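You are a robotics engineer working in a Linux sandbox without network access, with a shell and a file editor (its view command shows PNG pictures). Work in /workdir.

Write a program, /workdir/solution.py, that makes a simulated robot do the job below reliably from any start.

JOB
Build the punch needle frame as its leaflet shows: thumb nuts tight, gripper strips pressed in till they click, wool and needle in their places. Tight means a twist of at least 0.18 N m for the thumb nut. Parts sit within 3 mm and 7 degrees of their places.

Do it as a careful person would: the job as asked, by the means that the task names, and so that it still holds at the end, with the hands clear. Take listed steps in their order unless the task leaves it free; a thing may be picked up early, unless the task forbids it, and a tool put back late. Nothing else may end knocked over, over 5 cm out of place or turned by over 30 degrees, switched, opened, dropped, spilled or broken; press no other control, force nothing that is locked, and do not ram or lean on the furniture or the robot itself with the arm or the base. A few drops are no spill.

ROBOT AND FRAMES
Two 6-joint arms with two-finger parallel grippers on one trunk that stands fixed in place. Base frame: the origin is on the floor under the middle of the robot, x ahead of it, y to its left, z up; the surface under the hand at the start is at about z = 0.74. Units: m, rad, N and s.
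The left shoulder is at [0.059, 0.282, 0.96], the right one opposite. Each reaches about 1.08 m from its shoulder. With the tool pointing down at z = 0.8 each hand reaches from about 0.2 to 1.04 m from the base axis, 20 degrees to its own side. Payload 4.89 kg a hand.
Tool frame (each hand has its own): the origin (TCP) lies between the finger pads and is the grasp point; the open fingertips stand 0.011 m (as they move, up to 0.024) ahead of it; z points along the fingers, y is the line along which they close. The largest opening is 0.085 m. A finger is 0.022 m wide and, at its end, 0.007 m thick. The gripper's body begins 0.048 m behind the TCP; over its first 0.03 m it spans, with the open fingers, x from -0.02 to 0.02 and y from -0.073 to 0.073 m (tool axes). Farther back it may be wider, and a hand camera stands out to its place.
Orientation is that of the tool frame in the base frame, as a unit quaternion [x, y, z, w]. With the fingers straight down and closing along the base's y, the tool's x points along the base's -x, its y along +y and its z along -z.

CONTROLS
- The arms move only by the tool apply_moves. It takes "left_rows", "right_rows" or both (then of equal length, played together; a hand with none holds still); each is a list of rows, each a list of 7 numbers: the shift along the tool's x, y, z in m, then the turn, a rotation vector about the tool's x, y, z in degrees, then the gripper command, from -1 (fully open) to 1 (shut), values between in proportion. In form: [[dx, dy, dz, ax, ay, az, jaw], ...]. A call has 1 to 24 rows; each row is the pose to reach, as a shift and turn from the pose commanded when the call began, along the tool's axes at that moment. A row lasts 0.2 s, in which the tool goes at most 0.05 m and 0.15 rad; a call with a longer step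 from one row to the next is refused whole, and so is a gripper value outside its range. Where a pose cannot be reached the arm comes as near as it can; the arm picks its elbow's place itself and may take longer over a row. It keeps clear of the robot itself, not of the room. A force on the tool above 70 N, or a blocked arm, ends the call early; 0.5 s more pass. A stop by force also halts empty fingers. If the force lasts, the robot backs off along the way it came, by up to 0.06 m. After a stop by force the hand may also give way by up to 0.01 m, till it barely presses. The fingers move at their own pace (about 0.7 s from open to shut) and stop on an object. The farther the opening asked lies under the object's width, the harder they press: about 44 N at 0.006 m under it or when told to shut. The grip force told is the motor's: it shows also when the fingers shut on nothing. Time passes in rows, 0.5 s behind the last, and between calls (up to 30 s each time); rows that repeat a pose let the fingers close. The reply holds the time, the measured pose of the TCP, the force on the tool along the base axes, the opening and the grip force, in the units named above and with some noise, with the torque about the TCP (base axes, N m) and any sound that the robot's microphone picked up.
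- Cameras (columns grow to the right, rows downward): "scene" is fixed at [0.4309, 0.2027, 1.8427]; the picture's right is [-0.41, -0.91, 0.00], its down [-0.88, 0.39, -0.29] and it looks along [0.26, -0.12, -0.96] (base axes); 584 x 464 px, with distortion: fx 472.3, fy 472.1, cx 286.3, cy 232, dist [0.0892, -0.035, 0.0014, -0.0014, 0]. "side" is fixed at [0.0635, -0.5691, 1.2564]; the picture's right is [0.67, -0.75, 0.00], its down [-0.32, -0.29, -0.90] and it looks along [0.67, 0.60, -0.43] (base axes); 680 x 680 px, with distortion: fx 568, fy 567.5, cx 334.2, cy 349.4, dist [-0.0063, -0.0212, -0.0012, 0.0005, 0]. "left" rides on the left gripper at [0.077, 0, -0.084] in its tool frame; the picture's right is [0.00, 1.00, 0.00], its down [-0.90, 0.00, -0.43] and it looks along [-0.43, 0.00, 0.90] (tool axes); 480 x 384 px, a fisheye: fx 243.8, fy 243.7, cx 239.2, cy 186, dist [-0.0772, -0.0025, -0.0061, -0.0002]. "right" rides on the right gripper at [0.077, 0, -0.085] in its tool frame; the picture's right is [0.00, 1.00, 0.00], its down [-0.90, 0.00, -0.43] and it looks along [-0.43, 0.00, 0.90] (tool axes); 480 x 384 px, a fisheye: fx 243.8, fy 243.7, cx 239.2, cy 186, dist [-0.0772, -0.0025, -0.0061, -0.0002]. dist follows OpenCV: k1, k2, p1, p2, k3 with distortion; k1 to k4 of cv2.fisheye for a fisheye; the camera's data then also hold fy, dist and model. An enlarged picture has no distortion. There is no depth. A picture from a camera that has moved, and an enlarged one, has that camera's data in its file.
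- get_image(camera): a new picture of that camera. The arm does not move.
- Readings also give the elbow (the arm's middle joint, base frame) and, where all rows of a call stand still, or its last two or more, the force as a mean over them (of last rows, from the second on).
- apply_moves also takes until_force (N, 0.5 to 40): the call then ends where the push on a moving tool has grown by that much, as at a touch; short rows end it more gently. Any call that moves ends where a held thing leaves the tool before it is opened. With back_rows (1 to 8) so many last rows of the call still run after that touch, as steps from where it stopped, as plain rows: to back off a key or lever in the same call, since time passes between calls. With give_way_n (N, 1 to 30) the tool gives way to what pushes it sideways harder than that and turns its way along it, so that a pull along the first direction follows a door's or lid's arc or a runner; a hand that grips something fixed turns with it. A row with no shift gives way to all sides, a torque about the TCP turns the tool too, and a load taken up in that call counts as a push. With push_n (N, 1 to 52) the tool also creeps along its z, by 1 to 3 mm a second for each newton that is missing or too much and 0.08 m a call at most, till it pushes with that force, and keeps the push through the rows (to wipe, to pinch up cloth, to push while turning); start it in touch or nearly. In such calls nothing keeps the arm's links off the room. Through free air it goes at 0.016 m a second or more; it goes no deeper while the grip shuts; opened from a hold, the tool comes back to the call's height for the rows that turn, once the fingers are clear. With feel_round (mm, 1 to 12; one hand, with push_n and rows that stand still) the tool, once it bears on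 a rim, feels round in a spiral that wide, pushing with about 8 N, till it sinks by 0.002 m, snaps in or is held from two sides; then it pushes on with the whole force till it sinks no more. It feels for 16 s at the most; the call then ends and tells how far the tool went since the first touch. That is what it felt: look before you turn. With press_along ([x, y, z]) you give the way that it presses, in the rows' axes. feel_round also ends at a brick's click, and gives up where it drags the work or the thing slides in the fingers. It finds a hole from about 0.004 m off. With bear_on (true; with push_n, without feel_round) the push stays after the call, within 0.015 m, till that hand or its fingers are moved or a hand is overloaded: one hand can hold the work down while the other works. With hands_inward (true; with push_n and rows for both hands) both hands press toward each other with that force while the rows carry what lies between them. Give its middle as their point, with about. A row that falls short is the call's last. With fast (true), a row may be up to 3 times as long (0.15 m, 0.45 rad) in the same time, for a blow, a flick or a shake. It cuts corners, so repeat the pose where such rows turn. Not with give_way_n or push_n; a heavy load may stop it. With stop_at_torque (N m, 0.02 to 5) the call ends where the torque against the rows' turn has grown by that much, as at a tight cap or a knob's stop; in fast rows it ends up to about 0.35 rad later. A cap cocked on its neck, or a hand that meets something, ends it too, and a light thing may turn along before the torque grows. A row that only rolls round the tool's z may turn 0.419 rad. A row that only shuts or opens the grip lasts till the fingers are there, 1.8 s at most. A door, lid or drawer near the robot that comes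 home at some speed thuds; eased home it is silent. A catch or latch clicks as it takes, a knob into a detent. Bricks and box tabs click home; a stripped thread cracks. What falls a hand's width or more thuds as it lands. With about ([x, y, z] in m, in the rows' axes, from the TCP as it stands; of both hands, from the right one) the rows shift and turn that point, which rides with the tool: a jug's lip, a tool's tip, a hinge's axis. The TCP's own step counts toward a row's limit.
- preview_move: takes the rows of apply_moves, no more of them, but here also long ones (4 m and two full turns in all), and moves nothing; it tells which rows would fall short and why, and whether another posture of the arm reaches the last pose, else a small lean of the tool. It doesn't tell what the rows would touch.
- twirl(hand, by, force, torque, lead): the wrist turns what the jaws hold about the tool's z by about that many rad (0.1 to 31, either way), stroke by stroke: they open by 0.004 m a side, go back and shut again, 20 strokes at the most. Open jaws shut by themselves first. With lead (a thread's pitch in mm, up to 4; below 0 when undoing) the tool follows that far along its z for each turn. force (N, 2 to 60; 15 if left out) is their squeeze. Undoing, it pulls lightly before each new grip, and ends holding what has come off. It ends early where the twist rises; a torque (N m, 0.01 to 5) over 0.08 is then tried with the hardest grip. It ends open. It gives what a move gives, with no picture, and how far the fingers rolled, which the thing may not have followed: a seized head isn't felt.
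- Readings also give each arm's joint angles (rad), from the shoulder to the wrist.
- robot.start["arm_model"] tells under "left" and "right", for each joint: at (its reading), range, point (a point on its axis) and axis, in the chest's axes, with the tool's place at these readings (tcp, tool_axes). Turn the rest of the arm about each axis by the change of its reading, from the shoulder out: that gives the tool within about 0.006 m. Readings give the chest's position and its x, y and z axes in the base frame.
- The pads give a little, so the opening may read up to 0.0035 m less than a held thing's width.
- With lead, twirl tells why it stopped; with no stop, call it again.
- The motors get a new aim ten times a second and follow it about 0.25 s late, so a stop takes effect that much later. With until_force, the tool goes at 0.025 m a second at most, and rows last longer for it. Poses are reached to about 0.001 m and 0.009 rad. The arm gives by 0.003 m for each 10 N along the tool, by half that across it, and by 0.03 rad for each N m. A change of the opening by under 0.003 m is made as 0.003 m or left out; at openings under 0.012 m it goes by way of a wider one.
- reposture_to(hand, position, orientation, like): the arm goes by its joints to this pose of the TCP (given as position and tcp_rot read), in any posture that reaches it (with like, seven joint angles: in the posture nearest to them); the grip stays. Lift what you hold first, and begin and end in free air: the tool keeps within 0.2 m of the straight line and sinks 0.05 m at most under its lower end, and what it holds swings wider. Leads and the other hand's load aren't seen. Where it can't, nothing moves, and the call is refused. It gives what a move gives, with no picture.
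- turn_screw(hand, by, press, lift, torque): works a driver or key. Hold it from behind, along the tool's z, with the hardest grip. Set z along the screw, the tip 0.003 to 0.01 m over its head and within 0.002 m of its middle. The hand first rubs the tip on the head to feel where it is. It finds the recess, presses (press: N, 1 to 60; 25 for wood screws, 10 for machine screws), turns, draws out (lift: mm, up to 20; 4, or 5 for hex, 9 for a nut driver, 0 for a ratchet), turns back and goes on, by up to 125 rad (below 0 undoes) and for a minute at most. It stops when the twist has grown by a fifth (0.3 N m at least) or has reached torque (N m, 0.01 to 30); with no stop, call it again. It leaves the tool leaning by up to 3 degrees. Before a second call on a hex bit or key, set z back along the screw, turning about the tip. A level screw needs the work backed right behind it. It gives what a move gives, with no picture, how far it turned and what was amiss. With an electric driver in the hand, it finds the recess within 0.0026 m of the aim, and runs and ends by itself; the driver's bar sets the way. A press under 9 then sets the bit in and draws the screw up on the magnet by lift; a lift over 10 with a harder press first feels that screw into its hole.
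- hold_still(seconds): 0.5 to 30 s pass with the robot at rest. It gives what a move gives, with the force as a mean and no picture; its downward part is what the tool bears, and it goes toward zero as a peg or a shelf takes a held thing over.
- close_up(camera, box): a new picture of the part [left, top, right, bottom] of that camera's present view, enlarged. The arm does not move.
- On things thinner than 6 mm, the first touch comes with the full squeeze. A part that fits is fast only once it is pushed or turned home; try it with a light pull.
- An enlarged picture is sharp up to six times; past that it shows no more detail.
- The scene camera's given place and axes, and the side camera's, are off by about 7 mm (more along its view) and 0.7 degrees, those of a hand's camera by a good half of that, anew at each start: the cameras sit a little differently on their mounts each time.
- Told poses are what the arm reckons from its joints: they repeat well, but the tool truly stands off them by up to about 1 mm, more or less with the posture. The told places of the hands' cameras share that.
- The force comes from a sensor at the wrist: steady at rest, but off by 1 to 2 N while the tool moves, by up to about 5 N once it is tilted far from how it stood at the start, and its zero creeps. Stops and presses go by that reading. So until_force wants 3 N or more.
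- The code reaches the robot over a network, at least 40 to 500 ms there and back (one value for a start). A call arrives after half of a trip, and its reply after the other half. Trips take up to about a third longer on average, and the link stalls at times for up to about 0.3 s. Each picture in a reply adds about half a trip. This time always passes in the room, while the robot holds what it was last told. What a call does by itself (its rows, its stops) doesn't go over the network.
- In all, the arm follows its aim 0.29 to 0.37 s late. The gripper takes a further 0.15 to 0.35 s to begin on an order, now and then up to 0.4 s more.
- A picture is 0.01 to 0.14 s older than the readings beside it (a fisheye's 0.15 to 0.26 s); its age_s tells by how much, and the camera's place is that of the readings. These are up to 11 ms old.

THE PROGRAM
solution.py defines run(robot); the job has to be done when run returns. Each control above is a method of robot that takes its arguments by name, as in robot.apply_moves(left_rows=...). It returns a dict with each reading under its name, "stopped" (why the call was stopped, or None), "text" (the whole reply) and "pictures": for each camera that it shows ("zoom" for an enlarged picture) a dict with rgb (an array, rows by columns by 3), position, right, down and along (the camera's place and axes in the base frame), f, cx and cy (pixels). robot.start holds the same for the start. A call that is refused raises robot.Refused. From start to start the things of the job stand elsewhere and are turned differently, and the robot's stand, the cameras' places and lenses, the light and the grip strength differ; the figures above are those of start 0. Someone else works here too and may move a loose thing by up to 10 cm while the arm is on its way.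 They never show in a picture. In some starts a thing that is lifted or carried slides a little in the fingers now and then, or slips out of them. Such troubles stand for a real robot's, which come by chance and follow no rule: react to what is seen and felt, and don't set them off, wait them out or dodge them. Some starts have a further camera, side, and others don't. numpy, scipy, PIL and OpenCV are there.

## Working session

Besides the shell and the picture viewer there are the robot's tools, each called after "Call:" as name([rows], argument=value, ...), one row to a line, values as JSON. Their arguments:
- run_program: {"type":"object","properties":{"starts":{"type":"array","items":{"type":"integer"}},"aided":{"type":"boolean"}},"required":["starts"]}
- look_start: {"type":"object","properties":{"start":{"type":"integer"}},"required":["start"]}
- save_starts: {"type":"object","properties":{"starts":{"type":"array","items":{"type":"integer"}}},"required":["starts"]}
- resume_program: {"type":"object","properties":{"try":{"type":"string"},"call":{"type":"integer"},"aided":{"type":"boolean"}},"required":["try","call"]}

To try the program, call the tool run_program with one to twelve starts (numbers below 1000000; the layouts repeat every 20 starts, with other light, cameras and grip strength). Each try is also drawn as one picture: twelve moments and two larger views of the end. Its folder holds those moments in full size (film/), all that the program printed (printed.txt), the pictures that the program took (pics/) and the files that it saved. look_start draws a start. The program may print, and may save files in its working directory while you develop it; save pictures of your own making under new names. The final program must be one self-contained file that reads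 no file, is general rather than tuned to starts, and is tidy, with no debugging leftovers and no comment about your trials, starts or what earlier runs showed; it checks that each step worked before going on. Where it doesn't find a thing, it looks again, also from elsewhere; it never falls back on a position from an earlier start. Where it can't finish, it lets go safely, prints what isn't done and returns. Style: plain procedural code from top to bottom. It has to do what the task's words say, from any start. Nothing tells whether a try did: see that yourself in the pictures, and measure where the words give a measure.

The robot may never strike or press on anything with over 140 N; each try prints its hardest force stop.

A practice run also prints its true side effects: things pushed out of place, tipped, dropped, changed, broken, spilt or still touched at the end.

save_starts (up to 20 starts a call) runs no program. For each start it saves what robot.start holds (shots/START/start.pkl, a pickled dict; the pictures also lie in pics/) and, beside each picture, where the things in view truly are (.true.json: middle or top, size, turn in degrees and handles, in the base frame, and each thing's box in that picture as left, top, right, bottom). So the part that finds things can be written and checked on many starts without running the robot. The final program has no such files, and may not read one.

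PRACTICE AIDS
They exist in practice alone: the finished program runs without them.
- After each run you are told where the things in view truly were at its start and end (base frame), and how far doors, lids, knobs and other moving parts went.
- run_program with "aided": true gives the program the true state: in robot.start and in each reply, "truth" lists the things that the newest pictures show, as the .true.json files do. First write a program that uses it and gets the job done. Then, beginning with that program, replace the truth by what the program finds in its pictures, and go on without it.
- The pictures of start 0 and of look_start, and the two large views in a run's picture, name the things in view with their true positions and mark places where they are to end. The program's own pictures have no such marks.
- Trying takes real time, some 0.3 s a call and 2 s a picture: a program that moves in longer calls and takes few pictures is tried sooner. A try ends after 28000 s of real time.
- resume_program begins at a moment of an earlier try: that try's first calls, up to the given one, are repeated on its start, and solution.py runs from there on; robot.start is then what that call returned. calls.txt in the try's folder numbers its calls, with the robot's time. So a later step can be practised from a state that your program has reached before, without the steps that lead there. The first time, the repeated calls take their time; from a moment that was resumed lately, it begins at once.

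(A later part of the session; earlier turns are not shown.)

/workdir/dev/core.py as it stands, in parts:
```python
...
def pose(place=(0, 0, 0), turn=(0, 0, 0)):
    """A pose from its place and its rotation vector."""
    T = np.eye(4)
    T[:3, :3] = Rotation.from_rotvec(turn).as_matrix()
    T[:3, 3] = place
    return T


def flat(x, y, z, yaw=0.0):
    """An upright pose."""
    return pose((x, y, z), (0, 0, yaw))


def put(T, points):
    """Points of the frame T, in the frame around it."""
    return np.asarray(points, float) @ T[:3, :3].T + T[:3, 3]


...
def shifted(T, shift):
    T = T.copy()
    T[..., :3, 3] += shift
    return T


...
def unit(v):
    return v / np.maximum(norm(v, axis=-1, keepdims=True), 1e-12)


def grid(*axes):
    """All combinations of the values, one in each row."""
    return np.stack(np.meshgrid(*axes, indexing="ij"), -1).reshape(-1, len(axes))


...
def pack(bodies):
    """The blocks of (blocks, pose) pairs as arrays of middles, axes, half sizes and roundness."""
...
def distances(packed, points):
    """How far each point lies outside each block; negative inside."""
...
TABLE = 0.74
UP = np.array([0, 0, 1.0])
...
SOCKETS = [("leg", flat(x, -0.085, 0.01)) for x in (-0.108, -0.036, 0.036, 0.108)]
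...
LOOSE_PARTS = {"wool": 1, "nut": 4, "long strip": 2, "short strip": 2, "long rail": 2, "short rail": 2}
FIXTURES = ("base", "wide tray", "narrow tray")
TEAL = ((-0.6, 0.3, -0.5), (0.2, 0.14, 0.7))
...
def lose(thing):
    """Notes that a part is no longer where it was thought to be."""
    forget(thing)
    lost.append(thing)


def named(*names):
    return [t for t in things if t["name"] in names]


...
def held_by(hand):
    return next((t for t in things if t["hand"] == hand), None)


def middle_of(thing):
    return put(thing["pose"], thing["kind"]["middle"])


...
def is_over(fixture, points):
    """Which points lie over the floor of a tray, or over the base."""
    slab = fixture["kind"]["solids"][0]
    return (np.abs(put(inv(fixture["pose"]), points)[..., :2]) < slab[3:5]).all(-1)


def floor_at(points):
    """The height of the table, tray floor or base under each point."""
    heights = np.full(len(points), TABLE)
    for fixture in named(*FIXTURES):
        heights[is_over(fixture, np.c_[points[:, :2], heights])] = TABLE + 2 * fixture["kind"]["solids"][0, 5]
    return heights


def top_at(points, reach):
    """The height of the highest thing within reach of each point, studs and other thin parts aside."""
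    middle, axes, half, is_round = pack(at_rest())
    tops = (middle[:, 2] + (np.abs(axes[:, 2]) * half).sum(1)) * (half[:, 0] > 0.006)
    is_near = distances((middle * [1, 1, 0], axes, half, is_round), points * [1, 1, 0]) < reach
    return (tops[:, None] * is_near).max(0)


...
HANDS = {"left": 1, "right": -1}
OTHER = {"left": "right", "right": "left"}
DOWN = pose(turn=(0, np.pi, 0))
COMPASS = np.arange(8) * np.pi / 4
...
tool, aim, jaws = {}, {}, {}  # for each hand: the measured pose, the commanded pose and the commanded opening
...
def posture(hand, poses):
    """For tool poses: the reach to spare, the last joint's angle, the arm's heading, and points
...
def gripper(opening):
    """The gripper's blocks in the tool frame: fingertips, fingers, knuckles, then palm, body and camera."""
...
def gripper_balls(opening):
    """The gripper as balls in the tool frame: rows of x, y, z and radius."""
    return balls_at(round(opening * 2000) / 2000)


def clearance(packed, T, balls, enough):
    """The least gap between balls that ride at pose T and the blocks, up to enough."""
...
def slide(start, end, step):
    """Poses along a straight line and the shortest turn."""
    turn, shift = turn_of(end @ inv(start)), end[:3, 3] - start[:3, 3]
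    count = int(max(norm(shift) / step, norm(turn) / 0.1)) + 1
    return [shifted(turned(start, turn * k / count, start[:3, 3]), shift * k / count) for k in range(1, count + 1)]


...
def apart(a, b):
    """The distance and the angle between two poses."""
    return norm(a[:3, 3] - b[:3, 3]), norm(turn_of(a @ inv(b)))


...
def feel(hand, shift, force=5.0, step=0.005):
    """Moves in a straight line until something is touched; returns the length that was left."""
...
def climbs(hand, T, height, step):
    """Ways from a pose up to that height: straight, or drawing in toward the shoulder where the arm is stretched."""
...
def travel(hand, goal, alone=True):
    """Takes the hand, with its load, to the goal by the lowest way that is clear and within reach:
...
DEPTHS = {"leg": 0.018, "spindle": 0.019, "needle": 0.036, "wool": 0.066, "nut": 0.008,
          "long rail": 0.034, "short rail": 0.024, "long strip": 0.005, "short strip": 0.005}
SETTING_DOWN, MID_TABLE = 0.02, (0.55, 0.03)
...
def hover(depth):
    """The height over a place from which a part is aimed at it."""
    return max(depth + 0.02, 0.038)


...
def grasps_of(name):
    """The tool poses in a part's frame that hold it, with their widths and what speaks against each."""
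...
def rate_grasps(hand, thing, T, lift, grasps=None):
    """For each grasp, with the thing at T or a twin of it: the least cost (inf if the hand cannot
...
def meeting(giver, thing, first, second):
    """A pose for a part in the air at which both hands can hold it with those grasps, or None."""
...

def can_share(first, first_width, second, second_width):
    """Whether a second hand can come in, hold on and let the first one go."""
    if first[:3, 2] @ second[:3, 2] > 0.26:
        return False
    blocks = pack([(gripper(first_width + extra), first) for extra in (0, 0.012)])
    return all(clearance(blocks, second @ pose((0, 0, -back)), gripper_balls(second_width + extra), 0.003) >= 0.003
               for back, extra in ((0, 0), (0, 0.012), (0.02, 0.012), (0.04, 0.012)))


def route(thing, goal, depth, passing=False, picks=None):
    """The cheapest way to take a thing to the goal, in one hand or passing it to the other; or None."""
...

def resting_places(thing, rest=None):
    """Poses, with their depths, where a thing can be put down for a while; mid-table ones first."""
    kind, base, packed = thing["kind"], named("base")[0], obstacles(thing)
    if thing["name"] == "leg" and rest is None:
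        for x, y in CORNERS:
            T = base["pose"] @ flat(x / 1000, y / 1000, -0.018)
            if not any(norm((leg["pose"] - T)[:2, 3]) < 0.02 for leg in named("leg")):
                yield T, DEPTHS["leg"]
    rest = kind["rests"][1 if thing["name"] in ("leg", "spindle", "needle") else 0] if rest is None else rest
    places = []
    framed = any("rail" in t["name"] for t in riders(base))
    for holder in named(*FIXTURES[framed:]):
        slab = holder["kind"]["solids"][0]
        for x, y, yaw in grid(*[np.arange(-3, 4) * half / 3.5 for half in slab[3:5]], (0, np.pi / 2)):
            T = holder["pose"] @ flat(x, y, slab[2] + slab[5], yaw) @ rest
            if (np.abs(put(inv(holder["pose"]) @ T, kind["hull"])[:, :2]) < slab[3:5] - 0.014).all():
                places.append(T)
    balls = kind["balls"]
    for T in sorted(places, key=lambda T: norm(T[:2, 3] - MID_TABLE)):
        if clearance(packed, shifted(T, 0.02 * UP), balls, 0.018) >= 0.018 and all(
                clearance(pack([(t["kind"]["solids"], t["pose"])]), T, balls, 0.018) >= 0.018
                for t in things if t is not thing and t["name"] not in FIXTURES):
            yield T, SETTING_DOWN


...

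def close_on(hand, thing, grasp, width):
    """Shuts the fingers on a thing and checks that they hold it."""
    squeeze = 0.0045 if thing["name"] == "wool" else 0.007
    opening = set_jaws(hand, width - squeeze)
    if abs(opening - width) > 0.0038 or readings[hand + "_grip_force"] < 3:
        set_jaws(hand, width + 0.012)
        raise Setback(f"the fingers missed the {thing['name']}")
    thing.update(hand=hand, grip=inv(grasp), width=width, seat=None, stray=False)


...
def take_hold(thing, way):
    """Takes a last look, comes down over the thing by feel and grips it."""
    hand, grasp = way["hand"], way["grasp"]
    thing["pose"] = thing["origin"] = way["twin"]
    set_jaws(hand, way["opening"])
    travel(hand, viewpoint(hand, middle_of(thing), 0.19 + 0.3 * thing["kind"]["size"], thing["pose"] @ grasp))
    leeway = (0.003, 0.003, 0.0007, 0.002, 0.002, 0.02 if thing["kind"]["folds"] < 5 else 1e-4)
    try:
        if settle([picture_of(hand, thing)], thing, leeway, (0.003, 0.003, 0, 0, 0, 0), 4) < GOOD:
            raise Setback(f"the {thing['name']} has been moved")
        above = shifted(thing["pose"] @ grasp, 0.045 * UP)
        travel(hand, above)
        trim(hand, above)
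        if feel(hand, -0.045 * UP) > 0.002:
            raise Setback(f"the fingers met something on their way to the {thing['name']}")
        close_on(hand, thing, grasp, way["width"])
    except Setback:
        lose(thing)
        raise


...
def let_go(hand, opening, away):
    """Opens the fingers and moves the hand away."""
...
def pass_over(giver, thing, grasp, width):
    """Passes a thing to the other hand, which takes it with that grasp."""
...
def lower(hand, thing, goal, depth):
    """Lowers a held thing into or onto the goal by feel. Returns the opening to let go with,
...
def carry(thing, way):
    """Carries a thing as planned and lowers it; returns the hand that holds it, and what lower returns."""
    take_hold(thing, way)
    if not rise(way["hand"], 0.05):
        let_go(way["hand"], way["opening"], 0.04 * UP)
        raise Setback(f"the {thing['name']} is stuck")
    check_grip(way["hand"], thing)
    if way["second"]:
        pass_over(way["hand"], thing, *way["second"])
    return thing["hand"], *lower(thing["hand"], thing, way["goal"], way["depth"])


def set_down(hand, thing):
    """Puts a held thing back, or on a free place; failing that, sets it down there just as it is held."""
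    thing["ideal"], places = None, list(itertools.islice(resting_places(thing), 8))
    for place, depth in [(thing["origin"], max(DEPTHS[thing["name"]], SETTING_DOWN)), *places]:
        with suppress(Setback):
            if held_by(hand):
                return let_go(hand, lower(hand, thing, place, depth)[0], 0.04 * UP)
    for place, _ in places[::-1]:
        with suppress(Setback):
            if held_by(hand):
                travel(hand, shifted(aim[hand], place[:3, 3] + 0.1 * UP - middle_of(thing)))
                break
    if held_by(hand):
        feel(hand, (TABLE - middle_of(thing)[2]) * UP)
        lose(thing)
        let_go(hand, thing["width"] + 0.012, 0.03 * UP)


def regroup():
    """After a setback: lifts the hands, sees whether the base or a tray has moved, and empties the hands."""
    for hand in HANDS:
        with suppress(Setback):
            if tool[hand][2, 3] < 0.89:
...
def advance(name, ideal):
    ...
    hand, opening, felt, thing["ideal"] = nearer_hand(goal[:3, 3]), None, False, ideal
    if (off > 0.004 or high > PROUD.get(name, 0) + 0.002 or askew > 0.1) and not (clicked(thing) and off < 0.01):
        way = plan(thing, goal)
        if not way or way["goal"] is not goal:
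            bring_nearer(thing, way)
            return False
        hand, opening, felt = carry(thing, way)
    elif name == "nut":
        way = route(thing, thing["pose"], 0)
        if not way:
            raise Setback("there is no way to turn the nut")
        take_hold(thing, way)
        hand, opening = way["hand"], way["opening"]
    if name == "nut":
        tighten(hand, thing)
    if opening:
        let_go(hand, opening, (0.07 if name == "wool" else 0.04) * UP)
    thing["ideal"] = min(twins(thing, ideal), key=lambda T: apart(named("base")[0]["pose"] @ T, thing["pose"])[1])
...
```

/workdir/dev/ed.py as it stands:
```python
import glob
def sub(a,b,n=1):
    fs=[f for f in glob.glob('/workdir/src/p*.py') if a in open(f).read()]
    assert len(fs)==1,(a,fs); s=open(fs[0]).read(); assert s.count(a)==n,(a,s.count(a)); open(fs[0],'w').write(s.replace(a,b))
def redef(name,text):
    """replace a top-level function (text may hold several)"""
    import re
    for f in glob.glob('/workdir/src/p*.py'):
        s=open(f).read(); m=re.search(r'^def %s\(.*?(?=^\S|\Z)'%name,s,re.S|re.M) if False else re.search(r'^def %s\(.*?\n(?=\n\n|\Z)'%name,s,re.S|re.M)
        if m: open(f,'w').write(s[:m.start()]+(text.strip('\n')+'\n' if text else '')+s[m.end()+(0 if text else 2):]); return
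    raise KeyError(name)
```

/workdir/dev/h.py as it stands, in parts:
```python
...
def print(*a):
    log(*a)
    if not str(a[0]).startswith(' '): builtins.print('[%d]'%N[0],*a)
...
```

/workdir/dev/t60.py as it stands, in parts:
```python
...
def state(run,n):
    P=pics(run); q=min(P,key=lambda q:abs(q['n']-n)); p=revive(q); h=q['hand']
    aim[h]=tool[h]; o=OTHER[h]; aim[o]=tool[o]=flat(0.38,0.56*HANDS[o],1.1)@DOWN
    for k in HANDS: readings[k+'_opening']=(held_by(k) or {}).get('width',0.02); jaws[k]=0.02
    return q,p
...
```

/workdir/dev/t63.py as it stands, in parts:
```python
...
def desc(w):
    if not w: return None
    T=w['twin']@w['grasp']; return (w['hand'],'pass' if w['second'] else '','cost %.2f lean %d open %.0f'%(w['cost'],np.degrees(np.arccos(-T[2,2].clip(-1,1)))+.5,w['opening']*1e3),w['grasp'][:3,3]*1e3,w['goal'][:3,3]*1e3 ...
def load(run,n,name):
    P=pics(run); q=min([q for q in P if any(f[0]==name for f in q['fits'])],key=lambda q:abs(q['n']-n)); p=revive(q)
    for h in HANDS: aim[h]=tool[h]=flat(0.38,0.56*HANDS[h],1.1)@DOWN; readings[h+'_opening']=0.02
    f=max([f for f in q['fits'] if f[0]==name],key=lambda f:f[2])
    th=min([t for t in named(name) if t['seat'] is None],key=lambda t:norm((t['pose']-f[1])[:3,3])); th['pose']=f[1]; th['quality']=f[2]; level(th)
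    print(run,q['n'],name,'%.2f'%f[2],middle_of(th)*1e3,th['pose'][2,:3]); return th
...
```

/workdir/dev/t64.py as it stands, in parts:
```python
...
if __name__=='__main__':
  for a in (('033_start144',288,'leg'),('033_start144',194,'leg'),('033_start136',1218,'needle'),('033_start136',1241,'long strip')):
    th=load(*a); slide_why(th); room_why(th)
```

```bash
cd /workdir; python3 - <<'E'
import sys; sys.path.insert(0,'dev')
from ed import *
redef('climbs','''def climbs(hand, T, height, step):
    """Ways from a pose up to that height: straight, drawing in toward the shoulder as a stretched arm must,
    or stepping out from under something first."""
    rise, inward = max(height - T[2, 3], 0), unit(([0.06, 0.42 * HANDS[hand], 0] - T[:3, 3]) * [1, 1, 0])
    bends = [(min(straight, rise) * UP, min(back, rise) * inward)
             for straight, back in ((0, 0), (0, 0.03), (0, 0.08), (0.03, 0.04), (0.07, 0.04), (0.03, 0.1), (0.07, 0.1))]
    bends += [(aside, aside) for aside in 0.04 * np.c_[np.cos(COMPASS), np.sin(COMPASS), 0 * COMPASS]]
    for to_knee, aside in bends:
        knee, top = shifted(T, to_knee), shifted(T, rise * UP + aside)
        yield [T, *slide(T, knee, 0.75 * step), *slide(knee, top, 0.75 * step)]
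''')
E
cat src/p*.py > dev/core.py; cd dev; cat > t61b.py <<'E'
from t60 import *
def ok(h,goal):
    out=[]; core.follow=lambda h,p:out.append(p); t=time.time()
    try: core.travel(h,goal,False); print('ok',len(out[0])); print(aim[h][:3,3]*1e3); print(np.array(out[0])[:,:3,3][[0,1,2,3,4,5,6,7]]*1e3)
    except Setback as e: print(e)
    print('%.1fs'%(time.time()-t))
q,p=state('033_start138',1419); th=held_by('left'); ok('left',flat(0.55,0.2,1.0)@DOWN)
q,p=state('033_start138',1519); th=held_by('right'); ok('right',flat(0.55,-0.2,1.0)@DOWN)
q,p=state('029_start108',314); th=held_by('right'); th['pose']=q['fits'][-1][1]; th['grip']=inv(tool['right'])@th['pose']; ok('right',flat(0.55,-0.2,1.0)@DOWN)
E
python3 t61b.py; timeout 400 python3 t66.py 033_start140 033_start143 033_start138 033_start154 033_start139
```

```text
ok 24
[754.9 -45.2 846. ]
[[764.33 -54.63 846.  ]
 [773.76 -64.06 846.  ]
 [783.18 -73.48 846.  ]
 [783.18 -73.48 861.  ]
 [783.18 -73.48 876.  ]
 [783.18 -73.48 891.  ]
 [783.18 -73.48 906.  ]
 [769.47 -57.4  911.53]]
0.2s
the right hand has no clear way
2.6s
033_start140 1047 check_grip<carry (26, np.float64(0.913)) (26, np.float64(0.933)) 0.2 0.3
033_start140 711 check_grip<carry (22, np.float64(0.934)) (19, np.float64(0.934)) 0.1 0.2
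033_start154 290 take_aim<lower (6, np.float64(0.933)) (7, np.float64(0.916)) 0.0 0.1
225 [4.235105752944946, 7.041640281677246]Traceback (most recent call last):
  File "/workdir/dev/t61b.py", line 9, in <module>
    q,p=state('029_start108',314); th=held_by('right'); th['pose']=q['fits'][-1][1]; th['grip']=inv(tool['right'])@th['pose']; ok('right',flat(0.55,-0.2,1.0)@DOWN)
        ~~~~~^^^^^^^^^^^^^^^^^^^^
  File "/workdir/dev/t60.py", line 5, in state
    P=pics(run); q=min(P,key=lambda q:abs(q['n']-n)); p=revive(q); h=q['hand']
                   ~~~^^^^^^^^^^^^^^^^^^^^^^^^^^^^^^
ValueError: min() iterable argument is empty
```

```bash
cd /workdir; python3 - <<'E'
import sys; sys.path.insert(0,'dev')
from ed import *
sub('''    bends += [(aside, aside) for aside in 0.04 * np.c_[np.cos(COMPASS), np.sin(COMPASS), 0 * COMPASS]]
''','''    bends += [(size * np.array([np.cos(a), np.sin(a), 0]),) * 2 for size in (0.04, 0.09) for a in COMPASS]
''')
E
cat src/p*.py > dev/core.py; cd dev; sed -i '$d' t61b.py; python3 t61b.py | tail -11; python3 show.py 033_start138 1508 1519
```

```text
ok 22
[612.2  38.6 838.9]
[[597.2   38.6  838.9 ]
 [582.2   38.6  838.9 ]
 [567.2   38.6  838.9 ]
 [552.2   38.6  838.9 ]
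 [537.2   38.6  838.9 ]
 [522.2   38.6  838.9 ]
 [522.2   38.6  852.23]
 [522.2   38.6  865.57]]
0.2s
```

View /tmp/s.png

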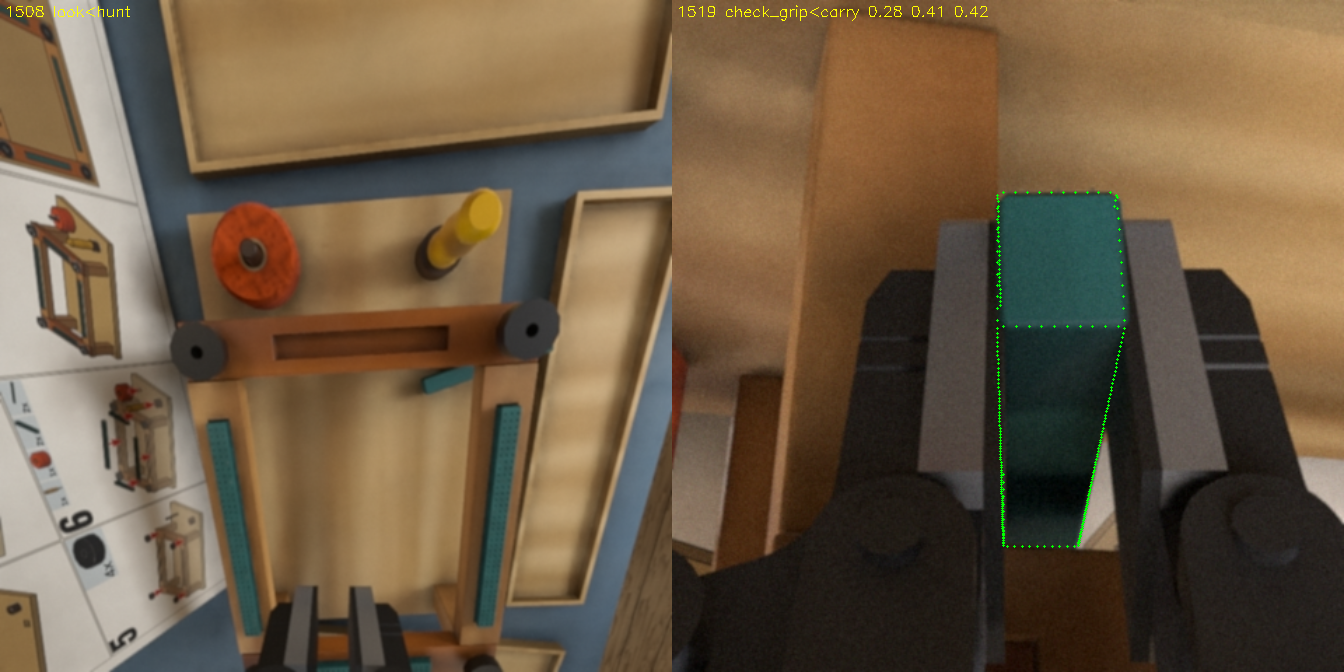

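```bash
cd /workdir; python3 - <<'E'
import sys; sys.path.insert(0,'dev')
from ed import *
redef('can_share','''@lru_cache(maxsize=None)
def can_share(name, first, second):
    """Whether a second hand can come in, hold on and let the first one go; the grasps are given by number."""
    poses, widths, _ = grasps_of(name)
    if poses[first, :3, 2] @ poses[second, :3, 2] > 0.26:
        return False
    blocks = pack([(gripper(widths[first] + extra), poses[first]) for extra in (0, 0.012)])
    return all(clearance(blocks, poses[second] @ pose((0, 0, -back)), gripper_balls(widths[second] + extra), 0.003)
               >= 0.003 for back, extra in ((0, 0), (0, 0.012), (0.02, 0.012), (0.04, 0.012)))


def station(thing, T, depth):
    """A pose at which a thing may be taken or put down, with each hand's rating of the grasps there."""
    return dict({hand: rate_grasps(hand, thing, T, hover(depth) + 0.005) for hand in HANDS}, pose=T, depth=depth)
''')
redef('route','''def route(thing, start, end, passes=0):
    """The cheapest way to take a thing from one station to another, passing it so often from hand to hand; or None."""
    name, (poses, widths, flaws), options = thing["name"], grasps_of(thing["name"]), []
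    in_line = 1.5 * np.abs(poses[:, :3, 2] @ poses[:, :3, 2].T) if passes else None
    for hand in HANDS:
        picks, puts = start[hand][0], end[OTHER[hand] if passes == 1 else hand][0] + flaws
        if passes:
            totals = (picks + flaws)[:, None] + puts + passes + in_line * (passes == 1)
            options += [(totals[i, j], hand, [i, j]) for i, j in zip(*np.nonzero(totals < np.inf))]
        else:
            options += [(picks[i] + puts[i], hand, [i]) for i in np.flatnonzero(picks + puts < np.inf)]
    options = sorted(options)[:4000]
    if passes == 2:
        options = sorted((cost + flaws[k] + in_line[i, k] + in_line[k, j], hand, [i, k, j])
                         for cost, hand, (i, j) in options[:100] for k in range(len(poses)))
    shared = (option for option in options if all(can_share(name, *pair) for pair in zip(option[2], option[2][1:])))
    for cost, hand, chain in itertools.islice(shared, 150):
        if all(meeting(giver, thing, poses[a], poses[b]) is not None
               for giver, a, b in zip((hand, OTHER[hand]), chain, chain[1:])):
            twin, opening = start[hand][1][chain[0]]
            return dict(cost=cost, hand=hand, twin=twin, opening=opening, goal=end["pose"], depth=end["depth"],
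                        holds=[(poses[k], widths[k]) for k in chain])
    return None


def cost_of(way):
    return way["cost"] if way else np.inf
''')
redef('plan','''def detour(thing, start, end):
    """The first carry of the cheapest chain of them, over resting places where a thing lies on any side; or None."""
    rests = [flat(0, 0, 0, yaw) @ rest for rest in thing["kind"]["rests"] for yaw in (0, np.pi)]
    stops = [station(thing, *place) for rest in rests[1:] for place in itertools.islice(resting_places(thing, rest), 4)]
    between = np.array([[cost_of(route(thing, a, b)) + 0.6 for b in stops] for a in stops])
    for passes in (0, 1) * bool(stops):
        onward = np.array([cost_of(route(thing, stop, end, passes)) for stop in stops])
        onward = np.minimum(onward, (between + onward).min(1))
        ways = [(route(thing, start, stop), cost) for stop, cost in zip(stops, onward) if cost < np.inf]
        if any(way for way, _ in ways):
            return min(ways, key=lambda pair: cost_of(pair[0]) + pair[1])[0]
    return None


def plan(thing, goal):
    """The next carry that gets a thing to the goal: straight there, by way of a resting place that both hands
    reach, or from hand to hand; failing these, by a longer way. None if there is none."""
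    start, end = station(thing, thing["pose"], 0.025), station(thing, goal, DEPTHS[thing["name"]])
    if all(start[hand][0].min() == np.inf for hand in HANDS):
        return None
    ways = [route(thing, start, end)]
    for passes in (0, 1):
        if passes and not any(ways):
            ways.append(route(thing, start, end, passes))
        for place in itertools.islice(resting_places(thing), 4):
            if min(map(cost_of, ways)) < (np.inf if passes else 1.6):
                break
            stop = station(thing, *place)
            then = route(thing, stop, end)
            first = then and route(thing, start, stop, passes)
            if first:
                ways.append(dict(first, cost=first["cost"] + then["cost"] + 0.6))
    return min(ways, key=cost_of) or detour(thing, start, end) or route(thing, start, end, 2)
''')
sub('''    balls = kind["balls"]
    for T in sorted(places, key=lambda T: norm(T[:2, 3] - MID_TABLE)):
        if clearance(packed, shifted(T, 0.02 * UP), balls, 0.018) >= 0.018 and all(
                clearance(pack([(t["kind"]["solids"], t["pose"])]), T, balls, 0.018) >= 0.018
                for t in things if t is not thing and t["name"] not in FIXTURES):
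            yield T, SETTING_DOWN
''','''    balls, given = kind["balls"], []
    for T in sorted(places, key=lambda T: norm(T[:2, 3] - MID_TABLE)):
        if (all(np.dot(apart(T, other), (1, 0.1)) > 0.04 for other in given)
                and clearance(packed, shifted(T, 0.02 * UP), balls, 0.018) >= 0.018
                and all(clearance(pack([(t["kind"]["solids"], t["pose"])]), T, balls, 0.018) >= 0.018
                        for t in things if t is not thing and t["name"] not in FIXTURES)):
            given.append(T)
            yield T, SETTING_DOWN
''')
# callers
sub('''    hand, grasp = way["hand"], way["grasp"]
''','''    hand, (grasp, width) = way["hand"], way["holds"][0]
''')
sub('close_on(hand, thing, grasp, way["width"])','close_on(hand, thing, grasp, width)')
sub('''    if way["second"]:
        pass_over(way["hand"], thing, *way["second"])
''','''    for grasp, width in way["holds"][1:]:
        pass_over(thing["hand"], thing, grasp, width)
''')
sub('''        way = route(thing, thing["pose"], 0)
''','''        here = station(thing, thing["pose"], 0)
        way = route(thing, here, here)
''')
redef('set_down','''def set_down(hand, thing):
    """Puts a held thing back, or on a free place; failing that, sets it down just as it is held,
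    where a tray or the base is clearest."""
    thing["ideal"], places = None, [(thing["origin"], max(DEPTHS[thing["name"]], SETTING_DOWN))]
    for rest in [None, *thing["kind"]["rests"]]:
        places += itertools.islice(resting_places(thing, rest), 8)
    for place, depth in places:
        with suppress(Setback):
            if held_by(hand):
                return let_go(hand, lower(hand, thing, place, depth)[0], 0.04 * UP)
    spots = grid(np.arange(0.3, 1, 0.03), np.arange(-0.7, 0.7, 0.03), [TABLE])
    spots = spots[floor_at(spots) > TABLE]
    for spot_below in spots[np.argsort(top_at(spots, 0.03 + thing["kind"]["size"] / 2))]:
        lowest = put(thing["pose"], thing["kind"]["hull"])[:, 2].min()
        above = shifted(aim[hand], spot_below + 0.12 * UP - [*middle_of(thing)[:2], lowest])
        with suppress(Setback):
            if held_by(hand) and posture(hand, np.array([above, shifted(above, -0.12 * UP)]))[0].min() > 0.01:
                travel(hand, above)
                feel(hand, -0.125 * UP)
                lose(thing)
                let_go(hand, thing["width"] + 0.012, 0.03 * UP)
''')
E
sed -i "s/T=w\['twin'\]@w\['grasp'\]/T=w['twin']@w['holds'][0][0]/; s/'pass' if w\['second'\] else ''/'pass'*(len(w['holds'])-1)/; s/w\['grasp'\]\[:3,3\]/w['holds'][0][0][:3,3]/" dev/h.py dev/t63.py; grep -n "grasp\"\]\|\"second\"\|way\[\"width" src/*.py; cat src/p*.py > dev/core.py; cd dev; (timeout 560 python3 t63.py 033_start137 709 nut 4 > /tmp/o1 2>&1 &) ; timeout 560 python3 t63.py 033_start142 531 "short rail" 3; sleep 5; cat /tmp/o1
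```

```text
033_start142 531 short rail 0.88 [676.04 506.34 761.  ] [-0.  1. -0.]
  picks {'left': (144, 0.01), 'right': (0, inf)}
  plan ('left', 'passpass', 'cost 2.22 lean 0 open 32', array([ 0.  , 14.02, 10.  ]), array([758.07, 355.52, 838.6 ])) 11s
```

```bash
cd /workdir; cat /tmp/o1; python3 - <<'E'
import sys; sys.path.insert(0,'dev')
from ed import *
sub('''    rests = [flat(0, 0, 0, yaw) @ rest for rest in thing["kind"]["rests"] for yaw in (0, np.pi)]
    stops = [station(thing, *place) for rest in rests[1:] for place in itertools.islice(resting_places(thing, rest), 4)]
''','''    rests = [flat(0, 0, 0, yaw) @ rest for rest in steady_rests(thing) for yaw in (0, np.pi)]
    stops = [station(thing, *place) for rest in rests for place in itertools.islice(resting_places(thing, rest), 4)]
''')
sub('''    rest = kind["rests"][1 if thing["name"] in ("leg", "spindle", "needle") else 0] if rest is None else rest
''','''    rest = steady_rests(thing)[0] if rest is None else rest
''')
sub('''def resting_places(thing, rest=None):
''','''def steady_rests(thing):
    """The ways in which a thing can be left on a floor: a slender one only lying."""
    return thing["kind"]["rests"][1 if thing["name"] in dict(SOCKETS) else 0:]


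def resting_places(thing, rest=None):
''')
sub('''    for rest in [None, *thing["kind"]["rests"]]:
''','''    for rest in [None, *steady_rests(thing)[1:]]:
''')
E
sleep 60; cat /tmp/o1
```

```text
033_start137 709 nut 0.89 [470.68 164.3  760.62] [-0.05  1.    0.01]
  picks {'left': (28, 0.06), 'right': (68, 0.14)}
  plan ('left', '', 'cost 0.25 lean 3 open 39', array([22.62,  0.  , 10.  ]), array([454.29, 112.81, 759.09])) 46s
  picks {'left': (152, 0.05), 'right': (152, 0.03)}
  plan ('left', '', 'cost 1.61 lean 30 open 39', array([ 0.  , 16.99, 19.81]), array([555.09,  72.34, 865.72])) 11s
```

```bash
cd /workdir; cat src/p*.py > dev/core.py; cd dev; cat > t67.py <<'E'
from t63 import *
th=load('033_start144',288,'leg')
h=named('narrow tray')[0]; print(h['pose'][:3,3],h['pose'][:3,0],h['pose'][:3,1])
local, half = put(inv(h["pose"]), middle_of(th))[:2], h["kind"]["hull"].max(0)[:2]
side = np.argmax(np.abs(local) - half); shift = -0.03 * np.sign(local[side]) * h["pose"][:3, side]; print(local,half,side,shift)
for t in things:
    if not is_over(h, middle_of(t)):
        d=distances(pack([(t['kind']['solids'],t['pose'])]), put(shifted(h["pose"], shift), h["kind"]["hull"])).min()
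        if d<0.03: print(t['name'],d,middle_of(t))
E
python3 t67.py; python3 show.py 033_start144 277 279 -a
```

```text
033_start144 288 leg 0.86 [565.09 -81.57 753.  ] [-1. -0. -0.]
[0.51 0.02 0.74] [0.02 1.   0.  ] [-1.    0.02  0.  ]
[-0.1  -0.05] [0.17 0.04] 1 [-0.03  0.    0.  ]
wide tray 0.016514433229747355 [0.66 0.35 0.75]
nut -0.003046416587407215 [0.46 0.11 0.75]
```

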